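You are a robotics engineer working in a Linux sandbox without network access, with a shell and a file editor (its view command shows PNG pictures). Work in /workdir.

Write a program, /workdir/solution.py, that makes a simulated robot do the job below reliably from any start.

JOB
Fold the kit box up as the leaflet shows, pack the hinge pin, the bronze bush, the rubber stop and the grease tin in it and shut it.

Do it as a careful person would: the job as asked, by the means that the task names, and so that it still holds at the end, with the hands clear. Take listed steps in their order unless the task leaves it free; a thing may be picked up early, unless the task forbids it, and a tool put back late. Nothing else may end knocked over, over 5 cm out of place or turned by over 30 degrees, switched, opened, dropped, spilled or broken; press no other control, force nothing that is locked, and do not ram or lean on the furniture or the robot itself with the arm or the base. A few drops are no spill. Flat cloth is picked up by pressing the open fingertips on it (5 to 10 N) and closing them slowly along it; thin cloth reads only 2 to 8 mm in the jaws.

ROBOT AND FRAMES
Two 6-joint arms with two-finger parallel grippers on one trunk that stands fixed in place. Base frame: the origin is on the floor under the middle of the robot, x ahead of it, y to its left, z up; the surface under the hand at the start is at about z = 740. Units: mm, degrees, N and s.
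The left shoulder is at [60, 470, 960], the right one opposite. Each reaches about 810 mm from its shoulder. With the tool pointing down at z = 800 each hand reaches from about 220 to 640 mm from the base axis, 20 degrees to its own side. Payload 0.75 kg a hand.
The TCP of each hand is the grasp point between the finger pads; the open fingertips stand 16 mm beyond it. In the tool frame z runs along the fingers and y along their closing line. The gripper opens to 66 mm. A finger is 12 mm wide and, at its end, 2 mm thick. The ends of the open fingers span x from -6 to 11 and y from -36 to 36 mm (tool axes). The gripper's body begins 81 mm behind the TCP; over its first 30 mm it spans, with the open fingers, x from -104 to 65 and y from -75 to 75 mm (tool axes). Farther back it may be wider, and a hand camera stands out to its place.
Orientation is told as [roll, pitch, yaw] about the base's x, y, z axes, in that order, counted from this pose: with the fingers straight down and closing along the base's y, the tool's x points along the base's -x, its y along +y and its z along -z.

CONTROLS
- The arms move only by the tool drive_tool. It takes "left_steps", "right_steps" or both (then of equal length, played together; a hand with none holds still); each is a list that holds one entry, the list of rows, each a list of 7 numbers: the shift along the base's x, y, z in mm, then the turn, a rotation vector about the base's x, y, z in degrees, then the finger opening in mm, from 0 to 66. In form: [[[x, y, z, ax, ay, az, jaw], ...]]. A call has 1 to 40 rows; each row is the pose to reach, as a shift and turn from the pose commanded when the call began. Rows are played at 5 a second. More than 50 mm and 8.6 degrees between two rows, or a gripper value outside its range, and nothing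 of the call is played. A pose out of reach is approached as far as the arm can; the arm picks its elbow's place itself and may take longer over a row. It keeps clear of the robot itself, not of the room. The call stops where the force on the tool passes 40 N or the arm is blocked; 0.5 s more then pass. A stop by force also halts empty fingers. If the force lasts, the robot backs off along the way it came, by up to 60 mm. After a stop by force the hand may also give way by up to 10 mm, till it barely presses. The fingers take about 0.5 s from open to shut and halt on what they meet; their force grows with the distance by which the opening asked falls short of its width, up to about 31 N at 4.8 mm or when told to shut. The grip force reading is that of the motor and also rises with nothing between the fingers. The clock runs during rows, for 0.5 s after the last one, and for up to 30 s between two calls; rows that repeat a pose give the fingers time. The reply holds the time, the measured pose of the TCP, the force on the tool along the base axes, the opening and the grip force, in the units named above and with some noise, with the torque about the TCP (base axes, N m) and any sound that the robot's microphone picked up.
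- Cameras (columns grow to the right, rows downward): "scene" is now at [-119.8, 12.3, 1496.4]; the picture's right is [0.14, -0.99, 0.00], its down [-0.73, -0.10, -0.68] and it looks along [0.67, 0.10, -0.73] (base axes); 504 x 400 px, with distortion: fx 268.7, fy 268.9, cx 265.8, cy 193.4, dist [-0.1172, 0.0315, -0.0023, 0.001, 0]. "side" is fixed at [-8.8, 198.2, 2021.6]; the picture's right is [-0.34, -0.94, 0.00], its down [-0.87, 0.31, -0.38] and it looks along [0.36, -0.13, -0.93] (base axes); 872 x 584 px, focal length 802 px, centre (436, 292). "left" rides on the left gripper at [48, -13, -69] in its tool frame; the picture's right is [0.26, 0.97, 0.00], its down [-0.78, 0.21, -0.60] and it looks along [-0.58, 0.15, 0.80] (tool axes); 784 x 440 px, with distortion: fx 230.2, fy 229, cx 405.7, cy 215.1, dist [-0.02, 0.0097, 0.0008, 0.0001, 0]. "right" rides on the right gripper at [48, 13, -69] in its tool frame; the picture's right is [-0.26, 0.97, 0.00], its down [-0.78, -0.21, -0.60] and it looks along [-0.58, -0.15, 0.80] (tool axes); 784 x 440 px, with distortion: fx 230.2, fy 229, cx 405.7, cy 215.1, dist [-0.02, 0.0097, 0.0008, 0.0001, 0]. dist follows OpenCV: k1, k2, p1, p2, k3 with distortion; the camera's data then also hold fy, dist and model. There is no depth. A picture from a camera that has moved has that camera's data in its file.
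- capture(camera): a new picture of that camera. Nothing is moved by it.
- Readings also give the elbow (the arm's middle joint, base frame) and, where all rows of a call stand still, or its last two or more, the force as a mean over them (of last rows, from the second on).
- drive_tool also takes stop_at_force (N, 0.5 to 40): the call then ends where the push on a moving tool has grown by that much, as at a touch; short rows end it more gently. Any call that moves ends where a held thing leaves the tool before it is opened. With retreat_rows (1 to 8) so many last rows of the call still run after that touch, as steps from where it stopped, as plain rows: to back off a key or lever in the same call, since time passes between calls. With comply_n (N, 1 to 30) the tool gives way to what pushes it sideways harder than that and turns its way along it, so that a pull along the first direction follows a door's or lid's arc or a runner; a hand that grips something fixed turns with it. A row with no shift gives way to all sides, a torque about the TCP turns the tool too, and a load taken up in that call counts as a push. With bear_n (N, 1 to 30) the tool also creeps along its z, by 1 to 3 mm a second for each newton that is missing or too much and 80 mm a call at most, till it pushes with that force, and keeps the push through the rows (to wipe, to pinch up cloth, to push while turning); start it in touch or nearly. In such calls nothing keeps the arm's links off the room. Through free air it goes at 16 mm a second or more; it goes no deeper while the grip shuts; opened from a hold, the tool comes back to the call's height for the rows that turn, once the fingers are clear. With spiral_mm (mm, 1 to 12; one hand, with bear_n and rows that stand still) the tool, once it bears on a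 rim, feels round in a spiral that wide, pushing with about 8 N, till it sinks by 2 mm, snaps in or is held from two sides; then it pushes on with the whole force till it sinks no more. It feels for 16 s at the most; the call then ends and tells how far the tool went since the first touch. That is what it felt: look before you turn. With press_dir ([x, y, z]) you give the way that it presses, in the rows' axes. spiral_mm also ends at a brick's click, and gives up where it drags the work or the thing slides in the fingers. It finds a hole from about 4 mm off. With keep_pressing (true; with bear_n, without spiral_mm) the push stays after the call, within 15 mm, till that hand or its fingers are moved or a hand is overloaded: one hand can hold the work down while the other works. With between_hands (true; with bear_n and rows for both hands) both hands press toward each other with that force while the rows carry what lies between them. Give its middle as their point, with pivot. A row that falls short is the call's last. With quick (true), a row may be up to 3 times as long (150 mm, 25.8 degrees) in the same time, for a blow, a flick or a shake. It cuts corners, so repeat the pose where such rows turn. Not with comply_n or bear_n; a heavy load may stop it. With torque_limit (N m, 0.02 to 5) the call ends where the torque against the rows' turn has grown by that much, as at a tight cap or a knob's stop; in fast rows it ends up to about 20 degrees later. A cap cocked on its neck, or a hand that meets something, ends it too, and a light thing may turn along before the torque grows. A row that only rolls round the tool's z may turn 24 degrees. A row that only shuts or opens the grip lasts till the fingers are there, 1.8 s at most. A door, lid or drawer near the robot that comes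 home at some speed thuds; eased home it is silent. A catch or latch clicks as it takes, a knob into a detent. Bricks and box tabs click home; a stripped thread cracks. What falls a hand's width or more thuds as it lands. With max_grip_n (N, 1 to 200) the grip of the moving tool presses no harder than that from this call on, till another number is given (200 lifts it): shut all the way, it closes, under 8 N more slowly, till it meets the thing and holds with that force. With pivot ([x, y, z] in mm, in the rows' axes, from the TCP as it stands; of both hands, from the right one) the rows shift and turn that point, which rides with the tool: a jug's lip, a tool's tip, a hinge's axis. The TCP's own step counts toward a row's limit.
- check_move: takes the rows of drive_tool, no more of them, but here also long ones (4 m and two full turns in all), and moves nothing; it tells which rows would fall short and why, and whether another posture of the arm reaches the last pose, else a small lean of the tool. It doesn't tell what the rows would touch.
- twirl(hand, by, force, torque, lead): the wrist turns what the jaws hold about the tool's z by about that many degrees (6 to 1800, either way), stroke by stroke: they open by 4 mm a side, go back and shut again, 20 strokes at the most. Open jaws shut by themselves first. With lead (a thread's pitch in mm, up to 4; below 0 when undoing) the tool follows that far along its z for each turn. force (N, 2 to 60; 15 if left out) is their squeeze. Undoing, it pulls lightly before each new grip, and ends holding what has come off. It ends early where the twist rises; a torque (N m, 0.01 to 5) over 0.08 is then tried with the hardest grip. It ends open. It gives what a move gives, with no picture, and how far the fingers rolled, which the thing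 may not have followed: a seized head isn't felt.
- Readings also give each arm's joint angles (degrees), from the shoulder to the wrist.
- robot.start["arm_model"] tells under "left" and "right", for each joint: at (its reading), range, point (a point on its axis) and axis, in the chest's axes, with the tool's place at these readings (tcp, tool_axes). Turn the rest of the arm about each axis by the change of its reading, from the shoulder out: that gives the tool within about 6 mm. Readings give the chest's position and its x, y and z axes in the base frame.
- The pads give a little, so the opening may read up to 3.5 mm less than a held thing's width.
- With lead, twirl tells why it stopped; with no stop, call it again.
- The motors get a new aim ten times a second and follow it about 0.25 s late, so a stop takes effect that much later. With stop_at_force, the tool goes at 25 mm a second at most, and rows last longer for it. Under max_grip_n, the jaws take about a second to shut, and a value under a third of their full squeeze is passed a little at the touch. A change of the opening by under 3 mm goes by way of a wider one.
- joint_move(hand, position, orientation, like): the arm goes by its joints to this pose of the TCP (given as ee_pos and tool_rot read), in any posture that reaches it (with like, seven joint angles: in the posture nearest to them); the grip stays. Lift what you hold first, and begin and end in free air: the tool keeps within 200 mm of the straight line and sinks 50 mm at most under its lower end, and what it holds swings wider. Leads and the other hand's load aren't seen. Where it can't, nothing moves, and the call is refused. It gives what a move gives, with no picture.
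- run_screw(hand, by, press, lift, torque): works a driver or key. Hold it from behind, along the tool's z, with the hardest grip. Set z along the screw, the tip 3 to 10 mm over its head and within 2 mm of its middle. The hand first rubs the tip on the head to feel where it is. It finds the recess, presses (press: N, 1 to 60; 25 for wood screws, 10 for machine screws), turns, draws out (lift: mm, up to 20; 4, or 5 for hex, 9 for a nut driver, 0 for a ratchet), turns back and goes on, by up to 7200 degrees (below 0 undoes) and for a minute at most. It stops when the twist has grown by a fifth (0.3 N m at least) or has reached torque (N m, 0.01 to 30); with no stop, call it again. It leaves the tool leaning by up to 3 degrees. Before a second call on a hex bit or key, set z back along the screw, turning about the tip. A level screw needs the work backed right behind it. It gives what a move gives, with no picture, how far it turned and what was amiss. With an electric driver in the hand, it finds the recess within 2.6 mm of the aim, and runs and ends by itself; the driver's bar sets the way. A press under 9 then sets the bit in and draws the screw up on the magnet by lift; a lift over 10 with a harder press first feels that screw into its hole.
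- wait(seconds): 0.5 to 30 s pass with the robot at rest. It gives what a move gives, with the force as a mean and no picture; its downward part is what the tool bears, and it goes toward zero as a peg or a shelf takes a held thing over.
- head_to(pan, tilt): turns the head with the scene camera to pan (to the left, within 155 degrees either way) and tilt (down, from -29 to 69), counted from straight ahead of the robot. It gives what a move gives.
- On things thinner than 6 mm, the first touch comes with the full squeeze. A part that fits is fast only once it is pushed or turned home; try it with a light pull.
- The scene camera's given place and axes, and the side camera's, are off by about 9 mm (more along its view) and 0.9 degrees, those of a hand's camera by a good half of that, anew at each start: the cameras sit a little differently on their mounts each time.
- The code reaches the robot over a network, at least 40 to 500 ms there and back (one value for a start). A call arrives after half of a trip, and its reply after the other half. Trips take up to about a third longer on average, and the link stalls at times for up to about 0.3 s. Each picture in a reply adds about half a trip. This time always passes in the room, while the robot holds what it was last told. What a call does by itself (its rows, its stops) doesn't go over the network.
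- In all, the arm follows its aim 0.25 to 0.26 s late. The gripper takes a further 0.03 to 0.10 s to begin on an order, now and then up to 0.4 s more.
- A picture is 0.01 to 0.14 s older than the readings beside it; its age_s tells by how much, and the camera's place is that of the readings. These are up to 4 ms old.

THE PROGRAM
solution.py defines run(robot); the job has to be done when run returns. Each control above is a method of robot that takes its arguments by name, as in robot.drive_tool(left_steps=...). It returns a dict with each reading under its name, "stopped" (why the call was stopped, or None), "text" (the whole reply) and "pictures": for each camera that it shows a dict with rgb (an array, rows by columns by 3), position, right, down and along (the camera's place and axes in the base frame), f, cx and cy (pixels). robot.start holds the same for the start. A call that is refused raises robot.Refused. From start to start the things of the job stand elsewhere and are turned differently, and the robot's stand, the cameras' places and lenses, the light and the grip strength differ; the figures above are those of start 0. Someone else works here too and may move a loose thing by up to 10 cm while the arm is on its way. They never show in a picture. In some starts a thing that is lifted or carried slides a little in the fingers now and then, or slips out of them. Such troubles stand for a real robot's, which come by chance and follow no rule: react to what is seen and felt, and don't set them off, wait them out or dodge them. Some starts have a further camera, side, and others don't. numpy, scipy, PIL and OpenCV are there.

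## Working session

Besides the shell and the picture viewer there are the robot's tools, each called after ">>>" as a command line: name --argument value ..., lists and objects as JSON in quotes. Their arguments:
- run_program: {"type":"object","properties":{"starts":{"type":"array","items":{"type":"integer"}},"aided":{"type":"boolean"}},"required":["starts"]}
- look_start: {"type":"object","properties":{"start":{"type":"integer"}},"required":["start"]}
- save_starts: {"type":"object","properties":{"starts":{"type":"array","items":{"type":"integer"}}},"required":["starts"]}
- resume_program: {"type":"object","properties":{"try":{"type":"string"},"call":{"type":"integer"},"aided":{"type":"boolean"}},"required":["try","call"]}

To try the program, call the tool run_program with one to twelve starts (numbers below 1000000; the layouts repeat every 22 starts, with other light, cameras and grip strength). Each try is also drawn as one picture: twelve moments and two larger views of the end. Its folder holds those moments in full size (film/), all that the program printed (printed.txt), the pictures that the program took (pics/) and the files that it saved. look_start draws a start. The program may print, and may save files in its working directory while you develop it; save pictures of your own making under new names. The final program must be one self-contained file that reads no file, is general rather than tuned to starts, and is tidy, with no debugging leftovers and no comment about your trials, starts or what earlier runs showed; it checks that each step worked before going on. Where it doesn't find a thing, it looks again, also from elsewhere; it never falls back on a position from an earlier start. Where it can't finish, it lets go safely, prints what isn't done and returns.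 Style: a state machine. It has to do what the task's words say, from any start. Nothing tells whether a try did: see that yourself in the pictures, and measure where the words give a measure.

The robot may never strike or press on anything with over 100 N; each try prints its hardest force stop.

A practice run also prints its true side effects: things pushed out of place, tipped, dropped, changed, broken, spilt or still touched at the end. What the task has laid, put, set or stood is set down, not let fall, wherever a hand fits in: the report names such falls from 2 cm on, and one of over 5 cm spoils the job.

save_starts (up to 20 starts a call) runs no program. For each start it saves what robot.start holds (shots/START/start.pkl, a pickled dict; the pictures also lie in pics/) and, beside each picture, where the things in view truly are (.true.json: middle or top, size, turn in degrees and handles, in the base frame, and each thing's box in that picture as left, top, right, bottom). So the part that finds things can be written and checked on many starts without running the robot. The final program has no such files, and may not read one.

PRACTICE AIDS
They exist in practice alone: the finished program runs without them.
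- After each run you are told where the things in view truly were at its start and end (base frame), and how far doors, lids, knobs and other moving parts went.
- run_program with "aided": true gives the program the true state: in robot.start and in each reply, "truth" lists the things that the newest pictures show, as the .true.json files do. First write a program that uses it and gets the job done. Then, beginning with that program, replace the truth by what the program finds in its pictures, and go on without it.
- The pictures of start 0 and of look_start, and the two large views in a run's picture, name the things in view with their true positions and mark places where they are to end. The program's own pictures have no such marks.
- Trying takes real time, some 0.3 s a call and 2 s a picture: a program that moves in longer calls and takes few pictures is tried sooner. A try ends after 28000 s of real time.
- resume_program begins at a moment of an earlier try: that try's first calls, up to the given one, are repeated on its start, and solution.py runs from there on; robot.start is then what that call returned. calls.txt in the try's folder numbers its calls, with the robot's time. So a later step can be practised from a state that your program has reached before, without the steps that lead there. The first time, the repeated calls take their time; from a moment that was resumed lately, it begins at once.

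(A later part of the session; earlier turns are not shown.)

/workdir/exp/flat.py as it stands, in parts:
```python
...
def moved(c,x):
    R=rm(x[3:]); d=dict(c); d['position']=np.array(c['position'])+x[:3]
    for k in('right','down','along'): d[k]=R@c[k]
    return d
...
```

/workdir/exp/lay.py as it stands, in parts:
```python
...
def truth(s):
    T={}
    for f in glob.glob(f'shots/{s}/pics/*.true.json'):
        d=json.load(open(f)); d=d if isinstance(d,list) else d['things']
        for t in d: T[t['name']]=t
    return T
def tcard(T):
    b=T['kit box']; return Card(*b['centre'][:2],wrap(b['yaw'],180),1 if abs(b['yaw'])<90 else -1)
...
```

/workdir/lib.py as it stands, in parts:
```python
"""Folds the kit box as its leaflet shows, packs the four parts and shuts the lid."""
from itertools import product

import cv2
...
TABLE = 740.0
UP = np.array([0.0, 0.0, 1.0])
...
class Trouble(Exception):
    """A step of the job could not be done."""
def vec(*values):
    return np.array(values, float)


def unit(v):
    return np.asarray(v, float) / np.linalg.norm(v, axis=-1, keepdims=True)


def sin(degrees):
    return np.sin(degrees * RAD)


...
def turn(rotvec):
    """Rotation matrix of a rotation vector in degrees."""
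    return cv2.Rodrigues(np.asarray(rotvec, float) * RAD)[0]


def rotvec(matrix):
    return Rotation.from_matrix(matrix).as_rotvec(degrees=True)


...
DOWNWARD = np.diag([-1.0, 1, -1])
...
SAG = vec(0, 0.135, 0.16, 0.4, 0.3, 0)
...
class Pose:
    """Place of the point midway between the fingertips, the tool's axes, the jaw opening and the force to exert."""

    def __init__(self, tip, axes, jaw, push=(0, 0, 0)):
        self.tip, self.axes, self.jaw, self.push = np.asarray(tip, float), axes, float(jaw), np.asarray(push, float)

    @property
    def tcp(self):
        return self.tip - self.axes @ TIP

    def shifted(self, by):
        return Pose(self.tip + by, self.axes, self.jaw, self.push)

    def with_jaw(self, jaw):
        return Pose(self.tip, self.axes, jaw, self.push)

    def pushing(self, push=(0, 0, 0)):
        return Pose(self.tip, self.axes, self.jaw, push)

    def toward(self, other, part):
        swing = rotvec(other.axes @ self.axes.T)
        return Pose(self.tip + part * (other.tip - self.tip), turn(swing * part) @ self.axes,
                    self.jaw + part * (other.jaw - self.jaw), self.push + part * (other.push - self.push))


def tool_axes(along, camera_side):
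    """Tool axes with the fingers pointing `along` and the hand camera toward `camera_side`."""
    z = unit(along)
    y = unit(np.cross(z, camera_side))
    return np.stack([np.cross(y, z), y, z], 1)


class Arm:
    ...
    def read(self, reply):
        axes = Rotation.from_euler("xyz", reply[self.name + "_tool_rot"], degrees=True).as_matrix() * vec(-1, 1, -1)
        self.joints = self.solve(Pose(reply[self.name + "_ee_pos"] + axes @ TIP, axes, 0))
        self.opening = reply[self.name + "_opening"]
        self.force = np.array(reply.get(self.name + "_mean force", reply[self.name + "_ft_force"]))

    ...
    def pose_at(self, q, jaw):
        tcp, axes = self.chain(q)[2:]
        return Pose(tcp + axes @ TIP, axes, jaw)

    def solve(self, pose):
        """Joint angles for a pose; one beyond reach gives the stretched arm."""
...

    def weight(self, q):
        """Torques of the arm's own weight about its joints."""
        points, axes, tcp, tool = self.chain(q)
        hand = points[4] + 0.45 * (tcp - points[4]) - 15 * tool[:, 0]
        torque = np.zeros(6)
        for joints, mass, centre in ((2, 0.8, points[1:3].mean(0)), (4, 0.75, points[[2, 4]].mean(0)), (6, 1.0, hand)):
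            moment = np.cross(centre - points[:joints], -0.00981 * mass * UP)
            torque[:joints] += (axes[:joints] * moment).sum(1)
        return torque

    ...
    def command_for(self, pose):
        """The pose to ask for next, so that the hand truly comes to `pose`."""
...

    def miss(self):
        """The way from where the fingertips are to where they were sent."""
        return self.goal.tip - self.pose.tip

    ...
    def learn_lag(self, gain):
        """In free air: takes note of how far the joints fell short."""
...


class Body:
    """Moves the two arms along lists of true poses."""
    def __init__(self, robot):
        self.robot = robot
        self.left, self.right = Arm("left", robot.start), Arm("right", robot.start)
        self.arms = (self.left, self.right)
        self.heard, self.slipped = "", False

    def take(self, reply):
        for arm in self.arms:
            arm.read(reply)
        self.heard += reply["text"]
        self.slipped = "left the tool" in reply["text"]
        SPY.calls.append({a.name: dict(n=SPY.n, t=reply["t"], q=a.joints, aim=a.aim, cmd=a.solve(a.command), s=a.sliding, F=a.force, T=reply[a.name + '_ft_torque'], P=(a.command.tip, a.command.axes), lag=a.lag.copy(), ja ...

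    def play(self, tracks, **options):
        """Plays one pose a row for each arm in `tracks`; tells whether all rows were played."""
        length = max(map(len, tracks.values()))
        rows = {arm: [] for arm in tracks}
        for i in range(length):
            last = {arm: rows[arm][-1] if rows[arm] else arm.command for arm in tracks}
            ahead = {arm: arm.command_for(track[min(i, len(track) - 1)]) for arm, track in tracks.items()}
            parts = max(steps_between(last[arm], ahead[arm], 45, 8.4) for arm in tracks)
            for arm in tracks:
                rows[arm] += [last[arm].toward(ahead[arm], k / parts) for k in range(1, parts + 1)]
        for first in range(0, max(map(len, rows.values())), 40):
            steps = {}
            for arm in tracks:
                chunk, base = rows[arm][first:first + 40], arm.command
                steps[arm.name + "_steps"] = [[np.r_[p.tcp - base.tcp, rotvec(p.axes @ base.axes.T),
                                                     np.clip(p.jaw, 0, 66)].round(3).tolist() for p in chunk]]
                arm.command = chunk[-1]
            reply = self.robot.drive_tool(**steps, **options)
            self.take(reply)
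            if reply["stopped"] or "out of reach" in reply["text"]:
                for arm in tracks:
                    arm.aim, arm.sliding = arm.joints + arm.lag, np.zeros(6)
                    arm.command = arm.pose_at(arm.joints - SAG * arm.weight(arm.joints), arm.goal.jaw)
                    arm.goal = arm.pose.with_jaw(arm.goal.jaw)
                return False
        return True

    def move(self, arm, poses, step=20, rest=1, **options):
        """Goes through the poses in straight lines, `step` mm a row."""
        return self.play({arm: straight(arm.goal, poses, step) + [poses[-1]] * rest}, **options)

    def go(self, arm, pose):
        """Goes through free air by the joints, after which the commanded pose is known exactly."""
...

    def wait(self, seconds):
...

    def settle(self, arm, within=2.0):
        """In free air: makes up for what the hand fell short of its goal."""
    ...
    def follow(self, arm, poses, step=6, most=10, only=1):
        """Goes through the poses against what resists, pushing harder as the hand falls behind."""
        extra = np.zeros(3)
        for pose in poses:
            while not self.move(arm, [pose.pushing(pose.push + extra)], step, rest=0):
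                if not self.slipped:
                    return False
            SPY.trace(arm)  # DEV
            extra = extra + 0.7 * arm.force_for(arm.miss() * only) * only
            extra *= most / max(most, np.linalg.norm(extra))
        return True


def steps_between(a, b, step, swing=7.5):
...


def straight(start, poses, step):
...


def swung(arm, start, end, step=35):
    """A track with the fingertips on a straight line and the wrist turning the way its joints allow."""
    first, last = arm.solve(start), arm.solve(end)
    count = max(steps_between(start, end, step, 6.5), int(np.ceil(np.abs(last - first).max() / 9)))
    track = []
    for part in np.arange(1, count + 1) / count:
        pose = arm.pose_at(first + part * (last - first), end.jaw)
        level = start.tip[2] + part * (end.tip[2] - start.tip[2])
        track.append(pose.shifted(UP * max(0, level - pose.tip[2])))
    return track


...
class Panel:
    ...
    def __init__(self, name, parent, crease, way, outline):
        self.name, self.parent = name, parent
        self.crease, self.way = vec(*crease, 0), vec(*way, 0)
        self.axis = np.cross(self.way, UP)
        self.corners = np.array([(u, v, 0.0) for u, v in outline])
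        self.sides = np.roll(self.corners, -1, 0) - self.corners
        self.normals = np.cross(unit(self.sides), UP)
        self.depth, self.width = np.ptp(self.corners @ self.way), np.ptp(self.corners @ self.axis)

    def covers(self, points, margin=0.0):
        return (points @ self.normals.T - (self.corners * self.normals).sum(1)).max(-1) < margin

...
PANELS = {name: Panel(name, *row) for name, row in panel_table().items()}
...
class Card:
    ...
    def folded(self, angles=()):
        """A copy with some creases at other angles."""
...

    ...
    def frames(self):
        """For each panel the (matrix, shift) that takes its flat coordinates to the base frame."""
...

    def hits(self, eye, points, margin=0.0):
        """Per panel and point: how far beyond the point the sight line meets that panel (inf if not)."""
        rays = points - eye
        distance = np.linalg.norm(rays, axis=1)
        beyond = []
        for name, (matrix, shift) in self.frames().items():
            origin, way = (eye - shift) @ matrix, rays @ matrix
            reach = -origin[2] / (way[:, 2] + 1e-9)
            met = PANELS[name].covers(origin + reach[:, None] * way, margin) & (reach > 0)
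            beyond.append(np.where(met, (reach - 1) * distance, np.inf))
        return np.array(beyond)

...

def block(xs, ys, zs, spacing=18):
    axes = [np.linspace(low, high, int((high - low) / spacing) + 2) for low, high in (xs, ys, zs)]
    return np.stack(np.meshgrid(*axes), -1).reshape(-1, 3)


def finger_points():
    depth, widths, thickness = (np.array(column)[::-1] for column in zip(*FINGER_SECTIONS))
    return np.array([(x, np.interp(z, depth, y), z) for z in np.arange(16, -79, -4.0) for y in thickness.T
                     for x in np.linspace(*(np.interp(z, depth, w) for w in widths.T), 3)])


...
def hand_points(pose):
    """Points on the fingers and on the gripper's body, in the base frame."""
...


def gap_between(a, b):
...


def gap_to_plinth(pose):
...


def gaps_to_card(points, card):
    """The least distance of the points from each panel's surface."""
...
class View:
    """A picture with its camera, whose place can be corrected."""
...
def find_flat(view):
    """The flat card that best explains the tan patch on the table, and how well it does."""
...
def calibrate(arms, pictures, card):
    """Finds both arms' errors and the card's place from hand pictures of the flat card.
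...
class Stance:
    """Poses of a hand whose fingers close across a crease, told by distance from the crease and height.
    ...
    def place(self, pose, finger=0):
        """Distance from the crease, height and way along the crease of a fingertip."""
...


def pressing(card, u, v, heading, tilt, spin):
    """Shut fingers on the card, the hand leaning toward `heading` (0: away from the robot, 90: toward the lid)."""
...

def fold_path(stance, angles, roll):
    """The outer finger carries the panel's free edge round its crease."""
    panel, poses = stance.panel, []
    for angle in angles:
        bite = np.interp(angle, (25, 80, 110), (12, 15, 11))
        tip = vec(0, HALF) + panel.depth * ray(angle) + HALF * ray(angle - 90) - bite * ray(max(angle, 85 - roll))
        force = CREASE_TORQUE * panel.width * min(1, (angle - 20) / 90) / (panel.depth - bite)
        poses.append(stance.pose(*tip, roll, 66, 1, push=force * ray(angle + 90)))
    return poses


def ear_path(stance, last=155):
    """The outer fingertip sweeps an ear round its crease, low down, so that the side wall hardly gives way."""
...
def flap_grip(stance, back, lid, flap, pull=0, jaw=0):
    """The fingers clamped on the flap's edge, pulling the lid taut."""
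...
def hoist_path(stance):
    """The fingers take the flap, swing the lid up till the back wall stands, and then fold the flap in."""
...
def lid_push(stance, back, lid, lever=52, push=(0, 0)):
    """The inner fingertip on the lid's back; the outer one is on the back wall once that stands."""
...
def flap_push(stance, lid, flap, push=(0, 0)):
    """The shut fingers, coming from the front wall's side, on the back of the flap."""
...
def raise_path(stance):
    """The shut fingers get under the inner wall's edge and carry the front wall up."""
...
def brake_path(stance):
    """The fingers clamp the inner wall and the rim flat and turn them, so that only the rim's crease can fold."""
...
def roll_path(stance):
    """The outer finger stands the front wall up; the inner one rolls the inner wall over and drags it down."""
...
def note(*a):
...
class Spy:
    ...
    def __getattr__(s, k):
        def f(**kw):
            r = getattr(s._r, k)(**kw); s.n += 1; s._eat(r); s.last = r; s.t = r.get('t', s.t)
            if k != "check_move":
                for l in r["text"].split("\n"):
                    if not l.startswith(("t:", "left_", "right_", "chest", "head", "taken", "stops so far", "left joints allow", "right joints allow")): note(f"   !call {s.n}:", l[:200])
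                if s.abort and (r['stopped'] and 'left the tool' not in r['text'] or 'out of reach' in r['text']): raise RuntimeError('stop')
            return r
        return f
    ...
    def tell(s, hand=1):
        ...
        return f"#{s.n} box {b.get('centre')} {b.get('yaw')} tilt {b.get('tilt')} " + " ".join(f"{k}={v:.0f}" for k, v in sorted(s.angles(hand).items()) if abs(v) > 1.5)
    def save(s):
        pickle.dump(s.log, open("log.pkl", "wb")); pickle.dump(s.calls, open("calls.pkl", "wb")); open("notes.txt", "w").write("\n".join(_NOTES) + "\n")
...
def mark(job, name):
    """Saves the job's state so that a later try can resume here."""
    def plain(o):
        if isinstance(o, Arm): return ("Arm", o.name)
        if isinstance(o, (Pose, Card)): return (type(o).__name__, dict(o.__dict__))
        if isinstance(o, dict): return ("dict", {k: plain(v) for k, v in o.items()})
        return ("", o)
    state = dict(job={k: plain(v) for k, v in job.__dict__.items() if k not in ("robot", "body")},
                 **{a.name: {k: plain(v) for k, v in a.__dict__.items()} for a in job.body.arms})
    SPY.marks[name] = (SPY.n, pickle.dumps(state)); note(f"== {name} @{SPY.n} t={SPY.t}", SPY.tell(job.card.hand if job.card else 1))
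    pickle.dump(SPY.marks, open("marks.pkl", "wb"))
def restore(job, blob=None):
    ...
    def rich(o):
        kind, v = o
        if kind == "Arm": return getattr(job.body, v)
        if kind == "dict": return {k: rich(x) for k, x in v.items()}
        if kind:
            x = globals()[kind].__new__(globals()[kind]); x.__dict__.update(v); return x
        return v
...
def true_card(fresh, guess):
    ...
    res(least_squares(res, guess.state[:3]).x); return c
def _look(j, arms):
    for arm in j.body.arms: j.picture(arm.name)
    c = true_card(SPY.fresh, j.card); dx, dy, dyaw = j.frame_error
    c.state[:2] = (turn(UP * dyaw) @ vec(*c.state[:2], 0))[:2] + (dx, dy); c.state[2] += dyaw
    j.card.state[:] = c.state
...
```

```bash
cd /workdir; grep -n "up=lambda" runs/032_start10/solution.py; grep -n "def raise_front" -A20 runs/032_start10/solution.py | cut -c1-170;  sed -E "s/ +/ /g; s/\[ /[/g; s/\. / /g; s/\.\]/]/g" runs/032_start10/notes.txt | head -42 | cut -c1-130
```

```text
1257:     up=lambda:j.raise_front(),
1049:    def raise_front(self):
1050-        arm, helper, stance = self.front_arm, self.lid_arm, Stance(self.card, "front", 0, -U, 0)
1051-        self.come_near({arm: raise_path(stance)[0], helper: self.holding(helper, 0, 30)})
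1052-        self.hold(helper, self.holding(helper, 0, 30), against=self.card.axes @ V * -3)
1053-        for side in (1, -1):
1054-            self.descend(arm, stance.pose(-25, 32, 35, 0, along=128 * side))
1055-            self.body.follow(arm, [stance.pose(-25, 32, 35, 0, along=way * side) for way in (108, 101, 101)])
1056-            self.body.move(arm, [stance.pose(-25, height, 35, 0, along=120 * side) for height in (32, 75)])
1057-        self.descend(arm, stance.pose(112, 2.5, 35, 0))
1058-        self.say("stood", arm, stance)  # DEV
1059-        self.body.follow(arm, raise_path(stance))
1060-        self.say("raised", arm, stance)  # DEV
1061-        self.body.move(arm, [stance.pose(20, 85, 35, 0), stance.pose(75, 60, 40, 0)])
1062-
1063-    def roll_front(self):
1064-        arm, helper, stance = self.front_arm, self.lid_arm, Stance(self.card, "front", 0, -U, 0)
1065-        self.look([arm])
1066-        SPY.stance = stance  # DEV
1067-        self.body.move(arm, [stance.pose(62, 42, 40, 0)])
1068-        self.body.settle(arm)
1069-        self.body.follow(arm, roll_path(stance))
== o_ns @185 t=0 #185 box 418,-36,-1 fw=29 flap=21 inner=8 nw=36 rim=2
over 20.0 [-99 18 0] j66 m[0 0 2] #204 box 417,-34,-1 fs=15 nbe=-71 nfe=-71 ns=158
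rest [-68 38 6] j66 m[-14 5 -3] #205 box 417,-34,-1 nbe=-40 nfe=-40 ns=98
== o_fs @208 t=393.6 #208 box 417,-34,-1 fs=15 fw=29 inner=8 nfe=-40 ns=83 rim=2
  [47 5 1] j66 m[-2 1 3] p[-0 -0 0] #218 box 417,-34,-1 fs=17
  [41 18 1] j66 m[-3 1 1] p[-2 -1 3] #219 box 417,-34,-1 fs=34
  [32 29 1] j66 m[-2 1 -2] p[-3 -2 4] #220 box 417,-34,-1 fs=51
  [20 37 1] j66 m[-2 1 -4] p[-4 -1 3] #221 box 417,-34,-1 fs=67
  [0 36 -3] j66 m[5 -2 0] p[-5 -1 1] #222 box 417,-34,-1 fs=92
  [-10 34 -3] j66 m[6 -2 4] p[-4 -0 -1] #223 box 417,-34,-1 fs=108
  [-20 34 -2] j66 m[6 -2 3] p[-4 -1 -0] #224 box 417,-34,-1 fs=123
  [-25 32 -2] j66 m[2 -2 0] p[-3 -1 0] #225 box 417,-34,-1 fs=130
  [-28 30 -2] j66 m[-1 -2 -3] p[-2 -1 -0] #226 box 417,-34,-1 fs=134
  [-26 27 -0] j66 m[-8 -1 -6] p[-2 -1 -2] #227 box 417,-34,-1 fbe=-4 ffe=-4 fs=137
  [-28 25 -0] j66 m[-6 -0 -5] p[-2 -2 -4] #228 box 417,-34,-1 fbe=-10 ffe=-10 fs=140
  [-29 24 -0] j66 m[-5 0 -3] p[-3 -2 -5] #229 box 417,-34,-1 fbe=-16 ffe=-16 fs=142
over 20.0 [-95 23 0] j66 m[-5 0 -3] #230 box 417,-34,-1 fbe=-27 ffe=-28 fs=146
rest [-67 35 -9] j66 m[12 -10 -0] #231 box 417,-34,-1 fbe=-13 ffe=-13 fs=93
== e_nb @234 t=443.2 #234 box 417,-35,-1 fbe=-13 ffe=-13 fs=73 nbe=-40 ns=83 nw=36 rim=2
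ear 22.0 [-19 14 -38] j0 m[2 0 2] #250 box 417,-35,-1 nbe=157 ns=85
== e_fb @253 t=477.6 #253 box 417,-35,-1 ffe=-13 fs=73 inner=8 nbe=87 nfe=-40 nw=36 rim=2
ear 22.0 [-19 16 -37] j0 m[-2 -1 -0] #270 box 417,-35,-1 fbe=155 fs=82
== e_nf @273 t=511.0 #273 box 417,-35,-1 fbe=85 ffe=-12 fw=29 inner=8 nfe=-39 ns=84 rim=2
ear 22.0 [-21 16 -38] j0 m[0 0 0] #292 box 416,-34,-1 fs=80 nfe=155
== e_ff @295 t=547.5 #295 box 417,-34,-1 fbe=85 fs=80 inner=8 nbe=87 nfe=86 ns=84 rim=2
ear 22.0 [-19 16 -37] j0 m[-2 1 -0] #316 box 417,-34,-1 ffe=155
== up @319 t=584.0 #319 box 417,-34,-1 fbe=85 ffe=84 fs=78 inner=8 nbe=87 nfe=86 rim=2
stood [111 2 2] j0 m[2 -1 0] #339 box 417,-34,-1 fs=88 ns=92
raised [-26 79 3] j0 m[3 -3 1] #347 box 419,-33,0 ffe=90 front=89 inner=42 nfe=90 rim=9
== roll @348 t=633.7 #348 box 419,-33,0 fbe=84 ffe=85 fs=86 front=42 inner=29 nbe=87 nfe=87 ns=90 rim=4
```

```bash
cd /workdir; python3 - <<'P'
s=open('src/00_head.py').read()
s=s.replace("from itertools import product\n","import re\nfrom collections import namedtuple\nfrom functools import partial\nfrom itertools import product\n")
open('src/00_head.py','w').write(s)

s=open('src/10_arm.py').read()
a=s.index("    def play(self"); b=s.index("    def move(self")
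s=s[:a]+'''    def play(self, tracks, **options):
        """Plays one pose a row for each arm in `tracks`."""
        rows, origin = {arm: [] for arm in tracks}, []
        for i in range(max(map(len, tracks.values()))):
            last = {arm: rows[arm][-1] if rows[arm] else arm.command for arm in tracks}
            ahead = {arm: arm.command_for(track[min(i, len(track) - 1)]) for arm, track in tracks.items()}
            parts = max(steps_between(last[arm], ahead[arm], 45, 8.4) for arm in tracks)
            origin += [i] * parts
            for arm in tracks:
                rows[arm] += [last[arm].toward(ahead[arm], k / parts) for k in range(1, parts + 1)]
        for first in range(0, len(origin), 40):
            steps = {}
            for arm in tracks:
                chunk, base = rows[arm][first:first + 40], arm.command
                steps[arm.name + "_steps"] = [[np.r_[p.tcp - base.tcp, rotvec(p.axes @ base.axes.T),
                                                     np.clip(p.jaw, 0, 66)].round(3).tolist() for p in chunk]]
                arm.command = chunk[-1]
            reply = self.robot.drive_tool(**steps, **options)
            self.take(reply)
            if reply["stopped"] or "out of reach" in reply["text"]:
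                for arm in tracks:
                    arm.halted()
                row = re.search(r"stopped in row (\\d+).*left the tool", reply["text"])
                if not row or self.load:
                    raise Trouble(reply["stopped"] or "a pose was out of reach")
                done = origin[first + int(row[1]) - 1]
                return self.play({arm: track[done:] or track[-1:] for arm, track in tracks.items()}, **options)

'''+s[b:]
s=s.replace('self.heard, self.slipped = "", False','self.heard, self.load = "", None')
s=s.replace('''        self.slipped = "left the tool" in reply["text"]\n''','')
s=s.replace('''        return self.play({arm: straight''','''        self.play({arm: straight''')
s=s.replace('''            while not self.move(arm, [pose.pushing(pose.push + extra)], step, rest=0):
                if not self.slipped:
                    return False
''','''            self.move(arm, [pose.pushing(pose.push + extra)], step, rest=0)
''').replace('''np.linalg.norm(extra))
        return True
''','''np.linalg.norm(extra))
''')
s=s.replace('''    def miss(self):''','''    def halted(self):
        """After a stop the hand is told to stay where it is."""
        self.aim, self.sliding = self.joints + self.lag, np.zeros(6)
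        self.command = self.pose_at(self.joints - SAG * self.weight(self.joints), self.goal.jaw)
        self.goal = self.pose.with_jaw(self.goal.jaw)

    def miss(self):''')
s=s.replace('''    def weight(self, q):''','''    def eased(self, pose):
        """The pose, leaned toward the shoulder as far as is needed to reach it."""
        lean = turn(2 * unit(np.cross(UP, self.shoulder - pose.tip)))
        for _ in range(20):
            if self.solve(pose)[2] > 26:
                break
            pose = Pose(pose.tip, lean @ pose.axes, pose.jaw)
        return pose

    def weight(self, q):''')
a=s.index("def swung")
s=s[:a].rstrip()+"\n"
open('src/10_arm.py','w').write(s)

s=open('src/20_card.py').read()
s=s.replace('''    def covers(self, points''','''        grid = block(*zip(self.corners.min(0), self.corners.max(0)), spacing=12)[::2]
        self.grid = np.vstack([self.corners, grid[self.covers(grid, 0.1)]])

    def covers(self, points''').replace("self.axis)\n\n        grid","self.axis)\n        grid")
s=s.replace('''    def hits(self''','''    def surface(self):
        return np.vstack([PANELS[name].grid @ matrix.T + shift for name, (matrix, shift) in self.frames().items()])

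    def hits(self''')
s=s.replace('''    @property
    def axes(self):''','''    def moved(self, place):
        other = self.folded()
        other.state[:3] = place
        return other

    @property
    def axes(self):''')
open('src/20_card.py','w').write(s)

s=open('src/25_room.py').read()
a=s.index("def block"); b=s.index("def finger_points")
blk=s[a:b]; s=s[:a]+s[b:]
s+='''

def swung(arm, end, obstacles, load=0):
    """A track on which the wrist turns the way its joints allow, lifted over the obstacles.

    `load` is the radius of what the fingers hold."""
    start = arm.goal
    first, last = arm.solve(start), arm.solve(end)
    count = max(steps_between(start, end, 30, 6.5), int(np.ceil(np.abs(last - first).max() / 9)))
    track, lifts = [], []
    for part in np.arange(count + 1) / count:
        pose = arm.pose_at(first + part * (last - first), end.jaw)
        off = start.tip + part * (end.tip - start.tip) - pose.tip
        pose = pose.shifted(vec(min(0, off[0]), 0, max(0, off[2])))
        points = np.vstack(hand_points(pose))[::3]
        points = np.vstack([points, pose.tip + block((-load, load), (-load, load), (0, 0))])
        over = cdist(points[:, :2], obstacles[:, :2]) < 20
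        track.append(pose)
        lifts.append(np.max((obstacles[:, 2] + 14 - points[:, 2:]) * over, initial=0))
    lifted = [arm.eased(pose.shifted(UP * max(lifts[max(0, i - 1):i + 2]))) for i, pose in enumerate(track)]
    return straight(start, lifted + [end], 40)
'''
open('src/25_room.py','w').write(s)
s=open('src/00_head.py').read().rstrip()+"\n\n\n"+blk.rstrip()+"\n"
open('src/00_head.py','w').write(s)

s=open('src/35_moves.py').read()
s=s.replace('''def fold_path(''','''def grasping(middle, heading, lean, roll, jaw):
    """Fingers on both sides of a part's middle, closing across `heading`, their ends just over what it lies on."""
    frame = turn(UP * heading) @ turn([roll, 0, 0]) @ turn([0, lean, 0])
    height = 3 + 5 * abs(sin(lean)) + jaw / 2 * abs(sin(roll)) - PART_MIDDLE
    return Pose(middle + frame[:, 2] * height / frame[2, 2], tool_axes(-frame[:, 2], frame[:, 0]), jaw)


def fold_path(''')
s=s.rstrip()+'''


def lock_path(stance):
    """The fingers squeeze the double wall, rock it outward to lift its tabs over the floor and inward to seat them."""
    return [stance.pose(2, height, roll, max(jaw, 9), 1, push=(-1, -down)).with_jaw(jaw) for height, roll, jaw, down in (
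        (11, 0, 26, 2), (10, 4, 18, 2), (10, 8, 0, 2), (10, 12, 0, 2), (10, 0, 0, 3), (10, -6, 0, 6), (10, -12, 0, 6))]
'''
open('src/35_moves.py','w').write(s)
P
cat > src/22_parts.py <<'E'


# ---------------------------------------------------------------- the parts

PART_MIDDLE = 10.0


class Part:
    """A thing to pack. `spot` is its place in the box: ahead of and to the left of the floor's middle."""

    def __init__(self, name, length, width, spot):
        self.name, self.length, self.width, self.spot = name, length, width, spot
        self.middle, self.heading, self.packed = None, 0.0, False

    def points(self):
        box = block((-self.length / 2, self.length / 2), (-self.width / 2, self.width / 2), (-8, 12), spacing=8)
        if self.length == self.width:
            box = box[np.hypot(box[:, 0], box[:, 1]) < self.width / 2 + 2]
        return box @ turn(UP * self.heading).T + self.middle

    def holds(self):
        """The headings across which the fingers can take it, each with the width they meet."""
        if self.length == self.width:
            return [(heading, self.width) for heading in range(0, 360, 20)]
        return [(self.heading + by, width) for by, width in zip((0, 90, 180, 270), (self.width, self.length) * 2) if width < 56]
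E
cat > src/40_job.py <<'E'


# ---------------------------------------------------------------- the job

def leaning(arm, heading, tilt, spin=0.0):
    """Tool axes leaning `tilt` from upright toward `heading` (0: to the other arm, 90: away from the robot)."""
    s = arm.side
    return turn(UP * s * (heading - 90)) @ turn([0, -tilt, 0]) @ DOWNWARD @ turn(UP * s * spin)


def watching(arm):
    return Pose(vec(390, 225 * arm.side, 940), leaning(arm, 12, 56, 180), 66)


def aside(arm):
    return Pose(vec(310, 490 * arm.side, 980), leaning(arm, 70, 0), 66)


class Job:
    def __init__(self, robot):
        self.robot, self.body = robot, Body(robot)
        self.card = self.lid_arm = self.front_arm = None
        self.locked = False
        self.parts = [Part("hinge pin", 84, 18, (-28, -29)), Part("bronze bush", 34, 34, (48, -30)),
                      Part("rubber stop", 52, 34, (-38, 23)), Part("grease tin", 46, 46, (38, 23))]

    def picture(self, camera):
        picture = self.robot.capture(camera=camera)["pictures"][camera]
        SPY.shot(self, camera, picture)  # DEV
        return picture

    def survey(self):
        body = self.body
        for arm in body.arms:
            body.go(arm, aside(arm))
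        self.robot.head_to(pan=0, tilt=52)
        scene = View(self.picture("scene"))
        self.card, score = find_flat(scene)
        middle = self.card.at(0, 64, 0)
        pictures = {arm: [] for arm in body.arms}
        for arm in body.arms:
            for ahead, across, height, *lean in ((-60, 170, 150, 35, 0, 0), (50, 170, 120, -10, 20, 0), (0, 200, 80, 0, 30, 0),
                                                 (-30, 60, 110, 10, 30, -80), (-120, 100, 110, 60, 15, 0), (10, 90, 130, 40, 20, 70)):
                pose = Pose(middle + vec(ahead, across * arm.side, height), leaning(arm, *lean), 66)
                for _ in range(15):
                    if arm.room(pose) < 5:
                        pose = pose.shifted(15 * unit((arm.shoulder - pose.tip) * vec(1, 1, 0)))
                self.swing({arm: pose})
                arm.learn_lag(0.25)
                pictures[arm].append(self.picture(arm.name))
            self.swing({arm: aside(arm)})
        self.swing({arm: watching(arm) for arm in body.arms})
        for arm in body.arms:
            pictures[arm].append(self.picture(arm.name))
        for _ in range(2):
            counts = calibrate(body.arms, pictures, self.card)
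        note(counts, self.card.state[:3], [(a.errors, a.mount_error, a.lag) for a in body.arms], SPY.tell())  # DEV
        frame_error(self)  # DEV
        for arm in body.arms:
            arm.goal = arm.pose.with_jaw(66)
        self.lid_arm, self.front_arm = body.arms[::self.card.hand]

    # ------------------------------------------------------------ getting about

    def other(self, arm):
        return self.body.left if arm is self.body.right else self.body.right

    def own_side(self, arm):
        """The way to the arm's end of the card, in card coordinates."""
        return V if arm is self.lid_arm else -V

    def part_points(self, but=None):
        return np.vstack([UP] + [part.points() for part in self.parts if part.middle is not None and part is not but])

    def swing(self, goals):
        load = self.body.load
        obstacles = np.vstack([self.card.surface(), self.part_points(but=load)])
        obstacles = obstacles[obstacles[:, 2] > TABLE + 15]
        self.body.play({arm: swung(arm, pose, obstacles, load.length / 2 if load else 0) for arm, pose in goals.items()})

    def watch(self):
        """Takes both hands clear and looks at the card from both its ends."""
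        self.swing({arm: watching(arm) for arm in self.body.arms})
        for arm in self.body.arms:
            self.body.go(arm, arm.goal)
        self.look(self.body.arms, True)

    def standoff(self, arm, pose):
        back = self.card.axes @ self.own_side(arm) * 50
        return arm.eased(pose.pushing().shifted(back + UP * max(0, TABLE + 100 - pose.tip[2])))

    def come_near(self, goals):
        """Brings hands over the poses where they are to work and looks at the card from there."""
        self.swing({arm: self.standoff(arm, pose) for arm, pose in goals.items()})
        for arm in goals:
            arm.learn_lag(0.3)
        self.look(goals)

    def descend(self, arm, pose, gap=0):
        """Comes down on a pose from above and stops `gap` over it."""
        pose = pose.pushing().shifted(UP * gap)
        self.body.move(arm, [arm.eased(pose.shifted(UP * max(0, TABLE + 75 - pose.tip[2]))), pose])
        self.body.settle(arm)

    def withdraw(self, *arms):
        tracks = {}
        for arm in arms:
            free = arm.pose.with_jaw(arm.goal.jaw)
            above = arm.eased(free.shifted(UP * max(20, TABLE + 75 - free.tip[2])))
            tracks[arm] = straight(arm.goal, [free, above, self.standoff(arm, above)], 20)
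        self.body.play(tracks)

    def let_go(self):
        """Sets down what is carried, eases the grips and draws the hands back along their fingers."""
        body, load = self.body, self.body.load
        body.load = None
        for arm in body.arms:
            pose = arm.pose
            if load and arm.goal.jaw == 0 and arm.opening > 8:
                pose = pose.shifted(UP * (TABLE + 5 - pose.tip[2]))
                body.move(arm, [pose.with_jaw(0)], step=10)
            pose = pose.with_jaw(min(66, arm.opening + 12))
            body.move(arm, [pose, pose, pose, arm.eased(pose.shifted(10 * UP - 60 * pose.axes[:, 2]))], step=12, max_grip_n=200)

    def stance(self, arm, panel, along, camera, path, least=0):
        """The stance with the least lean from which the arm reaches all of `path(stance)`."""
        for lean in np.arange(least, 43, 2.0):
            stance = Stance(self.card, panel, along, camera, lean)
            if min(arm.room(pose) for pose in path(stance)) > 6:
                return stance
        raise Trouble(f"the {panel} is out of reach")

    # ------------------------------------------------------------ holding and shifting the card

    def holding(self, arm, u, v, tilt=35):
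        side = self.own_side(arm)[1]
        return arm.eased(pressing(self.card, u, v, 90 * side, tilt, 90 * side))

    def steadying(self, arm, u, v, path, angles=()):
        """A pose that presses on the card near (u, v), clear of its raised panels and of the other hand's path."""
        side, card = self.own_side(arm)[1], self.card.folded(angles)
        worker = cKDTree(np.vstack([points for pose in path for points in hand_points(pose)]))
        best = (-np.inf, None)
        for du, dv, heading, tilt in product((-20, 0, 20), (-25, 0, 25), (70, 90, 110), (20, 28, 35, 42)):
            pose = pressing(card, u + du, v + dv, heading * side, tilt, 90 * side)
            points = np.vstack(hand_points(pose))
            raised = gaps_to_card(points[points[:, 2] > TABLE + 20], card).values()
            clear = min(worker.query(points, distance_upper_bound=40)[0].min() - 10, *raised, 3 * arm.room(pose), 14)
            score = clear - np.hypot(du, dv) / 10 - abs(heading - 90) / 30 - tilt / 30
            best = max(best, (score, pose), key=lambda entry: entry[0])
        return best[1]

    def hold(self, arm, pose, force=18, against=(0, 0, 0)):
        self.descend(arm, pose, 6)
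        self.body.move(arm, [pose.pushing(-3 * UP), pose.pushing(-force * UP + against)], step=4, rest=0)

    @property
    def workplace(self):
        return vec(412, -52 * self.card.hand, 0)

    def in_place(self):
        return np.abs((self.card.state[:3] - self.workplace) * vec(1.2, 1, 4)).max() < 24

    def drag(self):
        """Slides the card to the workplace with a fingertip of each hand."""
        spots = {self.front_arm: -30 if self.card["far side"] < 45 else -10, self.lid_arm: 170}
        self.come_near({arm: self.holding(arm, 0, v, 25) for arm, v in spots.items()})
        for arm, v in spots.items():
            self.hold(arm, self.holding(arm, 0, v, 25), 7)
        start = self.card.state[:3].copy()
        count = int(np.abs((self.workplace - start) * vec(1, 1, 3)).max() / 7) + 2
        tracks = {arm: [arm.goal] for arm in spots}
        for part in np.arange(1, count + 1) / count:
            self.card.state[:3] = start + part * (self.workplace - start)
            for arm, v in spots.items():
                pose = self.holding(arm, 0, v, 25)
                tracks[arm].append(pose.pushing(2 * unit(pose.tip - tracks[arm][-1].tip) - 7 * UP))
        self.body.play(tracks)
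        self.withdraw(*spots)

    def slide(self):
        """Slides the box to the workplace by its front wall."""
        arm, stance = self.front_arm, Stance(self.card, "front", 0, -U, 15)
        self.come_near({arm: stance.pose(-3.5, 24, 0, 36)})
        self.descend(arm, stance.pose(-3.5, 24, 0, 36))
        self.body.move(arm, [stance.pose(-3.5, 24, 0, 0)], rest=3)
        self.card.state[:3] = self.workplace
        self.body.move(arm, [stance.pose(-3.5, 24, 0, 0)], step=10)
        self.body.move(arm, [stance.pose(-3.5, 24, 0, 36)], rest=2)
        self.withdraw(arm)

    def bring_to_place(self):
        for _ in range(3):
            if self.in_place():
                return
            (self.slide if self.locked else self.drag)()
            self.watch()

    # ------------------------------------------------------------ folding

    def loosen(self, arm, panel, along, camera, level=3.0):
        """Pinches a flat panel's edge against a finger that presses beyond its crease, and rolls the hand to lift it."""
        body, start = self.body, PANELS[panel].depth - 62
        stance = self.stance(arm, panel, along, camera, lambda s: [s.pose(start, -15, roll, 66, -1) for roll in (level, -36)])

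        def pinch(inner, roll, span):
            return stance.pose(inner, 3.5, roll, span, -1, push=(0, np.interp(roll, (-36, -15), (-16, -21))))

        self.come_near({arm: pinch(start, level, 66)})
        self.hold(arm, pinch(start, level, 66), 21)
        t = self.brief(arm, stance)  # DEV
        body.play({arm: [arm.goal.with_jaw(53)] * 4}, max_grip_n=11)
        t += self.brief(arm, stance)  # DEV
        inner, span = stance.place(arm.pose, -1)[0], arm.opening
        rolls = np.r_[level - 1, 1, 0, -2:-37:-2.6]
        body.play({arm: [pinch(inner, roll, span - roll ** 2 / 260).with_jaw(38 if roll < 1 else 53) for roll in rolls]})
        note("  .", stance.lean, t, arm.opening)  # DEV
        body.move(arm, [arm.pose.with_jaw(arm.opening + 6)], max_grip_n=200)
        self.withdraw(arm)

    def overfold(self, arm, panel, along, angle, spot, dwell):
        """Folds a loosened panel far enough over, and for long enough, that it springs back to upright."""
        helper, angles = self.other(arm), np.r_[24:angle - 5:14.5, angle, angle, angle]

        def poses(stance):
            return [stance.pose(stance.panel.depth + 6, 4, 0, 66, 1)] + fold_path(stance, angles, 0)

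        stance = self.stance(arm, panel, along, self.own_side(arm), poses, 20)
        self.come_near({helper: self.holding(helper, *spot), arm: poses(stance)[0]})
        path = poses(stance)
        hold = self.steadying(helper, *spot, path, {panel: angle})
        self.hold(helper, hold, against=1.5 * unit((path[6].tip - hold.tip) * vec(1, 1, 0)))
        SPY.stance = stance  # DEV
        self.descend(arm, path[0])
        self.body.follow(arm, path[1:], most=20)
        self.body.wait(dwell)
        self.say(f"over {stance.lean}", arm, stance)  # DEV
        self.body.move(arm, fold_path(stance, np.linspace(angle, 0.5 * angle, 6), 0), step=10)
        if "side" in panel:
            self.body.move(arm, [stance.pose(-15, 36, 0, 30, -1), stance.pose(8, 36, 0, 20, -1)], step=8)
        self.withdraw(arm)
        self.withdraw(helper)

    def fold_ear(self, arm, side, spot, last, dwell):
        helper, camera = self.other(arm), self.own_side(arm)
        stance = self.stance(arm, side + " side", 73 * camera[1], camera, ear_path, 22)
        self.come_near({arm: ear_path(stance)[0], helper: self.holding(helper, *spot)})
        path = ear_path(stance, last)
        self.hold(helper, self.steadying(helper, *spot, path))
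        self.descend(arm, path[0])
        SPY.stance = stance  # DEV
        self.body.follow(arm, path[1:])
        self.body.wait(dwell)
        self.say(f"ear {stance.lean}", arm, stance)  # DEV
        self.body.move(arm, path[:-7:-1], step=10, rest=0)
        self.withdraw(arm)
        self.withdraw(helper)

    def hold_for_front(self):
        """One hand holds the floor down while the other pushes both sides quite upright."""
        arm, helper, stance = self.front_arm, self.lid_arm, Stance(self.card, "front", 0, -U, 0)
        self.come_near({arm: raise_path(stance)[0], helper: self.holding(helper, 0, 50)})
        self.hold(helper, self.holding(helper, 0, 50), against=self.card.axes @ V * -2)
        SPY.stance = None  # DEV
        for side in (1, -1):
            self.swing({arm: stance.pose(-25, 75, 35, 0, along=128 * side)})
            self.descend(arm, stance.pose(-25, 32, 35, 0, along=128 * side))
            self.body.follow(arm, [stance.pose(-25, 32, 35, 0, along=way * side) for way in (108, 101, 101)])
            self.body.move(arm, [stance.pose(-25, height, 35, 0, along=120 * side) for height in (32, 75)])
        SPY.stance = stance  # DEV
        return stance

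    def raise_front(self, stance):
        arm, path = self.front_arm, raise_path(stance)
        self.swing({arm: path[0].shifted(75 * UP)})
        self.descend(arm, path[0])
        self.say("stood", arm, stance)  # DEV
        self.body.follow(arm, path)
        self.body.move(arm, [stance.pose(20, 85, 35, 0), stance.pose(75, 75, 35, 0), stance.pose(80, 110, 35, 66)])
        self.look([arm])
        self.say("raised", arm, stance)  # DEV

    def crease_rim(self, stance):
        arm, path = self.front_arm, brake_path(stance)
        self.body.move(arm, [stance.pose(55, 105, 35, 66), stance.pose(48, 60, 35, 66), path[0].with_jaw(66)])
        self.body.settle(arm)
        self.body.move(arm, path[:1], rest=4)
        self.say("  . shut", arm, stance)  # DEV
        self.body.follow(arm, path[1:], only=UP)
        self.body.wait(5)
        self.say("dwelt", arm, stance)  # DEV
        self.body.move(arm, [path[3].pushing(), path[3].pushing().with_jaw(66)], rest=2)
        self.body.move(arm, [stance.pose(45, 100, 10, 66), stance.pose(80, 110, 35, 66)])
        self.look([arm])
        self.say("free", arm, stance)  # DEV

    def roll_front(self, stance):
        arm, body, path = self.front_arm, self.body, roll_path(stance)
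        body.move(arm, [stance.pose(80, 90, 10, 66, 1), stance.pose(70, 10, 10, 66, 1), stance.pose(55, 6, 35, 66, 1)])
        body.settle(arm)
        body.heard = ""
        body.follow(arm, path[:4])
        body.follow(arm, path[4:], only=UP)
        self.say("rolled", arm, stance)  # DEV
        path = lock_path(stance)
        for pose in path + path[2:] * 2:
            if body.heard.count("click") < 2:
                body.follow(arm, [pose])
                body.wait(1)
        self.locked = "click" in body.heard
        self.say("locked", arm, stance)  # DEV
        body.move(arm, [stance.pose(0, 20, 10, 66), stance.pose(15, 75, 20, 66)], rest=2)

    def lock_front(self):
        stance = self.hold_for_front()
        if self.card["rim"] < 30:
            if self.card["front"] < 25:
                self.raise_front(stance)
            self.crease_rim(stance)
        self.roll_front(stance)
        self.withdraw(self.front_arm)
        self.withdraw(self.lid_arm)

    def raise_back(self):
        arm, helper = self.lid_arm, self.front_arm
        stance = self.stance(arm, "back", 0, -U, hoist_path, 25)
        self.come_near({arm: hoist_path(stance)[0], helper: self.holding(helper, 0, 20)})
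        self.hold(helper, self.holding(helper, 0, 20))
        path = hoist_path(stance)
        SPY.stance = stance  # DEV
        self.descend(arm, path[0])
        self.body.move(arm, path[1:4], step=6, rest=3)
        self.say(f"gripped {stance.lean}", arm, stance)  # DEV
        self.body.move(arm, path[4:10], step=12)
        self.body.wait(10)
        self.say("top", arm, stance)  # DEV
        self.body.move(arm, path[10:], step=12)
        self.say("flap", arm, stance)  # DEV
        self.body.move(arm, [flap_grip(stance, 45, 0, 55), flap_grip(stance, 45, 0, 55, jaw=50)], rest=2)
        self.body.move(arm, [arm.eased(arm.goal.shifted(-40 * arm.goal.axes[:, 2]))])
        self.swing({arm: watching(arm)})
        self.withdraw(helper)

    # ------------------------------------------------------------ carrying parts

    def clearance(self, arm, pose, part):
        """The room, in mm, that a pose leaves to the card's walls, the other parts and the arm's limits."""
        room = min(arm.room(pose), arm.room(pose.shifted(30 * UP)))
        if room < 5:
            return room - 50
        points = np.vstack(hand_points(pose))
        return min(*gaps_to_card(points[points[:, 2] > TABLE + 18], self.card).values(), gap_to_plinth(pose) - 15, 2 * room - 4,
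                   cKDTree(self.part_points(but=part)).query(points, distance_upper_bound=20)[0].min() - 2, 12)

    def plan_carry(self, arm, part, target, headings):
        """The hand's (heading, lean, roll) at the part and at the target, and the width in the jaws."""
        best = (-8, None)
        for lean, roll in product((0, 10, -10, 20, -20, 30, -30, 38, -38), (0, 13, -13, 26, -26) if part.width < 20 else (0,)):
            cost = abs(lean) / 8 + abs(roll) / 3
            if 12 - cost > best[0]:
                pick = max((self.clearance(arm, grasping(part.middle, heading, lean, roll, min(66, width + 28)), part)
                            - (width - part.width) / 3, heading, width) for heading, width in part.holds())
                put = max((self.clearance(arm, grasping(target, heading, lean, roll, pick[2] + 10), part), heading)
                          for heading in headings)
                if min(pick[0], put[0]) - cost > best[0]:
                    best = (min(pick[0], put[0]) - cost, ((pick[1], lean, roll), (put[1], lean, roll), pick[2]))
        if best[1] is None:
            raise Trouble(f"the {part.name} is out of reach")
        return best[1]

    def carry(self, part, target, headings):
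        """Picks a part up and sets it down with its middle at `target`."""
        body = self.body
        arm = body.left if part.middle[1] > 0 else body.right
        for _ in range(4):
            seen = part.middle
            pick, put, width = self.plan_carry(arm, part, target, headings)
            self.swing({arm: arm.eased(grasping(part.middle + 70 * UP, *pick, 66))})
            self.look_at_part(part, arm)
            if np.linalg.norm(part.middle - seen) < 15:
                break
        pick, put, width = self.plan_carry(arm, part, target, headings)
        wide = grasping(part.middle, *pick, min(66, width + 28))
        self.swing({arm: arm.eased(wide.shifted(45 * UP))})
        body.move(arm, [wide], step=10)
        body.settle(arm)
        body.move(arm, [grasping(part.middle, *pick, width).with_jaw(0)], rest=3)
        note("grasp", vec(*pick), vec(*put), width, arm.opening)  # DEV
        if arm.opening < 8:
            raise Trouble(f"the fingers missed the {part.name}")
        body.load = part
        body.move(arm, [arm.eased(arm.goal.shifted(20 * UP))], step=8, rest=0)
        down = grasping(target, *put, width).with_jaw(0)
        self.swing({arm: down.shifted(12 * UP)})
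        body.settle(arm)
        body.load = None
        body.move(arm, [down.pushing(-2 * UP)], step=4)
        body.move(arm, [down.with_jaw(min(66, arm.opening + 12))], rest=2)
        part.middle, part.heading = target, part.heading + put[0] - pick[0]
        body.move(arm, [arm.eased(arm.goal.shifted(UP * height)) for height in (30, 75)], step=12)

    def workplace_gap(self, points):
        """How far points lie from where the card is to be slid and folded."""
        here = self.card.state[:3]
        taken = [self.card.moved(here + part * (self.workplace - here)).surface() for part in np.linspace(0.15, 1, 6)]
        taken.append(block((-20, 20), (-215, 340), (0, 0)) @ self.card.moved(self.workplace).axes.T + self.workplace)
        return cKDTree(np.vstack(taken)[:, :2]).query(points[:, :2])[0]

    def in_the_way(self):
        return [part for part in self.parts if part.middle is not None and self.workplace_gap(part.points()).min() < 12]

    def make_room(self):
        """Sets a part that lies in the card's way down farther out."""
        part = self.in_the_way()[0]
        spots = block((370, 540), (300, 450), (TABLE + PART_MIDDLE,) * 2, spacing=15) * vec(1, np.sign(part.middle[1]), 1)
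        free = np.minimum(self.workplace_gap(spots), cdist(spots, self.part_points(but=part)).min(1)) - part.length / 2
        spot = spots[np.argmax(np.minimum(free, 40) - np.linalg.norm(spots - part.middle, axis=1) / 20)]
        self.carry(part, spot, range(0, 360, 20))

    def pack(self, part):
        target = self.card.at(part.spot[0], part.spot[1] * self.card.hand, 3 + PART_MIDDLE)
        self.carry(part, target, self.card.state[2] + np.arange(0, 360, 180 if part.length > 60 else 20))
        part.packed = True

    # ------------------------------------------------------------ shutting

    def lower_lid(self, back, front):
        """One hand stops the box from sliding; the other stands the back wall up and folds the lid most of the way."""
        arm, helper = self.lid_arm, self.front_arm
        self.come_near({helper: front.pose(12, 38, 55, 0)})
        self.descend(helper, front.pose(12, 38, 55, 0))
        self.body.move(helper, [front.pose(2, 38, 55, 0)], step=4)
        self.swing({arm: back.pose(200, 170, 70, 66, -1)})
        self.body.go(arm, back.pose(190, 120, 70, 66, -1))
        self.body.move(arm, [back.pose(120, 76, 70, 66, -1)])
        self.body.settle(arm)
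        SPY.stance = back  # DEV
        self.body.follow(arm, [lid_push(back, wall, lid, push=(-force, 0)) for wall, lid, force in (
            (47, 5, 0), (58, 8, 1), (70, 12, 1.5), (81, 16, 2), (90, 25, 3), (90, 38, 3), (90, 50, 3), (90, 60, 3), (90, 68, 3))], most=5)
        self.look([helper])
        self.say("lowered", arm, back)  # DEV

    def tuck_flap(self, back, front):
        arm, helper = self.lid_arm, self.front_arm
        SPY.stance = front  # DEV
        self.body.move(helper, [front.pose(32, 58, 55, 0), front.pose(32, 105, 55, 0), flap_push(front, 68, 25)])
        self.body.settle(helper)
        self.body.follow(helper, [flap_push(front, 68, flap) for flap in (55, 75, 95, 110, 110)], most=9)
        self.say("bent", helper, front)  # DEV
        self.body.play({helper: [flap_push(front, lid, 178 - lid).pushing(helper.goal.push) for lid in (70, 72, 74, 76, 78, 78)],
                        arm: [lid_push(back, 90, lid).pushing(arm.goal.push) for lid in (70, 72, 74, 76, 78, 81)]})
        self.say("tucked", helper, front)  # DEV
        self.body.move(helper, [front.pose(10, 62, 55, 0), front.pose(10, 100, 45, 0), front.pose(-25, 95, 35, 0)], step=8)

    def shut(self):
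        arm, helper = self.lid_arm, self.front_arm
        back, front = (Stance(self.card, panel, 0, -U, 0) for panel in ("back", "front"))
        self.lower_lid(back, front)
        self.tuck_flap(back, front)
        self.body.move(arm, [lid_push(back, 90, 84, push=(-3, -1))], step=4)
        self.body.follow(helper, [front.pose(-25, height, 35, 0) for height in (70, 60, 54, 52.5)], only=UP)
        self.body.wait(15)
        self.say("pressed", helper, front)  # DEV
        self.body.move(arm, [back.pose(15, 50, 20, 66, 1), back.pose(50, 90, 20, 66, 1)], step=6)
        self.withdraw(arm)
        self.withdraw(helper)
E
cat > src/50_states.py <<'E'


# ---------------------------------------------------------------- the state machine

State = namedtuple("State", "goal reached act tries")


def work_states(job):
    """The states in their order. Each is left when its goal is seen to be reached, and acts again if it is not."""
    front, lid = job.front_arm, job.lid_arm

    def fold(goal, least, act, *arguments, tries=3):
        def work():
            job.bring_to_place()
            act(*arguments)
        return State(goal, lambda: all(job.card[crease] > angle for crease, angle in least.items()), work, tries)

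    states = [State("room made for folding", lambda: not job.in_the_way(), job.make_room, 8)]
    for arm, panel, along, camera, least in (
            (front, "far side", -60, -V, 11), (front, "near side", -15, -V, 11), (front, "inner", 0, -U, 6),
            (lid, "far wing", 30, V, 11), (lid, "near wing", 15, V, 11), (lid, "flap", 0, -U, 11)):
        states.append(fold(f"{panel} loosened", {panel: least}, job.loosen, arm, panel, along, camera, tries=6))
    for panel, spot in (("near side", (45, 35)), ("far side", (-40, 35))):
        states.append(fold(f"{panel} up", {panel: 70}, job.overfold, front, panel, -15, 154, spot, 12))
    for side, spot in (("near", (10, 10)), ("far", (-10, 10))):
        states.append(fold(f"{side} back ear in", {side + " back ear": 86}, job.fold_ear, lid, side, spot, 163, 4))
    for side in ("near", "far"):
        states.append(fold(f"{side} front ear in", {side + " front ear": 75}, job.fold_ear, front, side, (0, 10), 155, 0.5))
    states.append(fold("front wall locked", {"front": 80, "inner": 75}, job.lock_front))
    for panel, spot in (("near wing", (40, 150)), ("far wing", (-30, 150))):
        states.append(fold(f"{panel} in", {panel: 88}, job.overfold, lid, panel, 20, 160, spot, 10))
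    states.append(fold("back wall up and flap in", {"back": 30, "flap": 38}, job.raise_back))
    for part in job.parts:
        states.append(State(f"{part.name} packed", partial(getattr, part, "packed"), partial(job.pack, part), 6))
    return states + [fold("lid shut", {"back": 83, "lid": 86}, job.shut)]


def run(robot):
    job = Job(robot)
    job.survey()
    job.watch()
    states, tries = work_states(job), 0
    while states:
        state = states[0]
        if state.reached():
            states, tries = states[1:], 0
        elif tries == state.tries:
            print("Not done:", ", ".join(state.goal for state in states))
            return
        else:
            tries += 1
            try:
                state.act()
            except (Trouble, robot.Refused) as trouble:
                print(f"{state.goal}: {trouble}")
                job.let_go()
            job.watch()
E
python3 - <<'P'
s=open('/workdir/exp/dev.py').read()
s=s.replace("""                if s.abort and (r['stopped'] and 'left the tool' not in r['text'] or 'out of reach' in r['text']): raise RuntimeError('stop')\n""","")
s=s.replace('''note(f"   !call {s.n}:", l[:200])''','''note("  . " * ("left the tool" in l) + f"!{s.n}:", l.replace("; the commanded pose is now the measured one", "")[:160])''')
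s=s.replace('''    def save(s):''','''    def shot(s, j, camera, picture):
        c = j.card
        s.log.append(dict(camera=camera, data={k: v for k, v in picture.items() if k != "rgb"}, n=s.n, true=dict(s.fresh), angles=s.angles(c.hand if c else 1), state=None if c is None else c.state.copy(), hand=c and c.hand, tag=s.__dict__.get("tag"), look=s.__dict__.get("looks", 0), frame_error=j.__dict__.get("frame_error"),
                          arms={a.name: (a.joints, a.opening, a.errors, a.mount_error, a.mount) for a in j.body.arms}))
    def save(s):''')
s=s.replace('''        if isinstance(o, (Pose, Card)):''','''        if isinstance(o, list): return ("list", [plain(v) for v in o])
        if isinstance(o, (Pose, Card, Part)):''').replace('''        if kind == "dict":''','''        if kind == "list": return [rich(x) for x in v]
        if kind == "dict":''')
s=s.replace('''note(f"== {name} @{SPY.n} t={SPY.t}", SPY.tell(job.card.hand if job.card else 1))''','''SPY.tag = name''')
a=s.index("def _look(")
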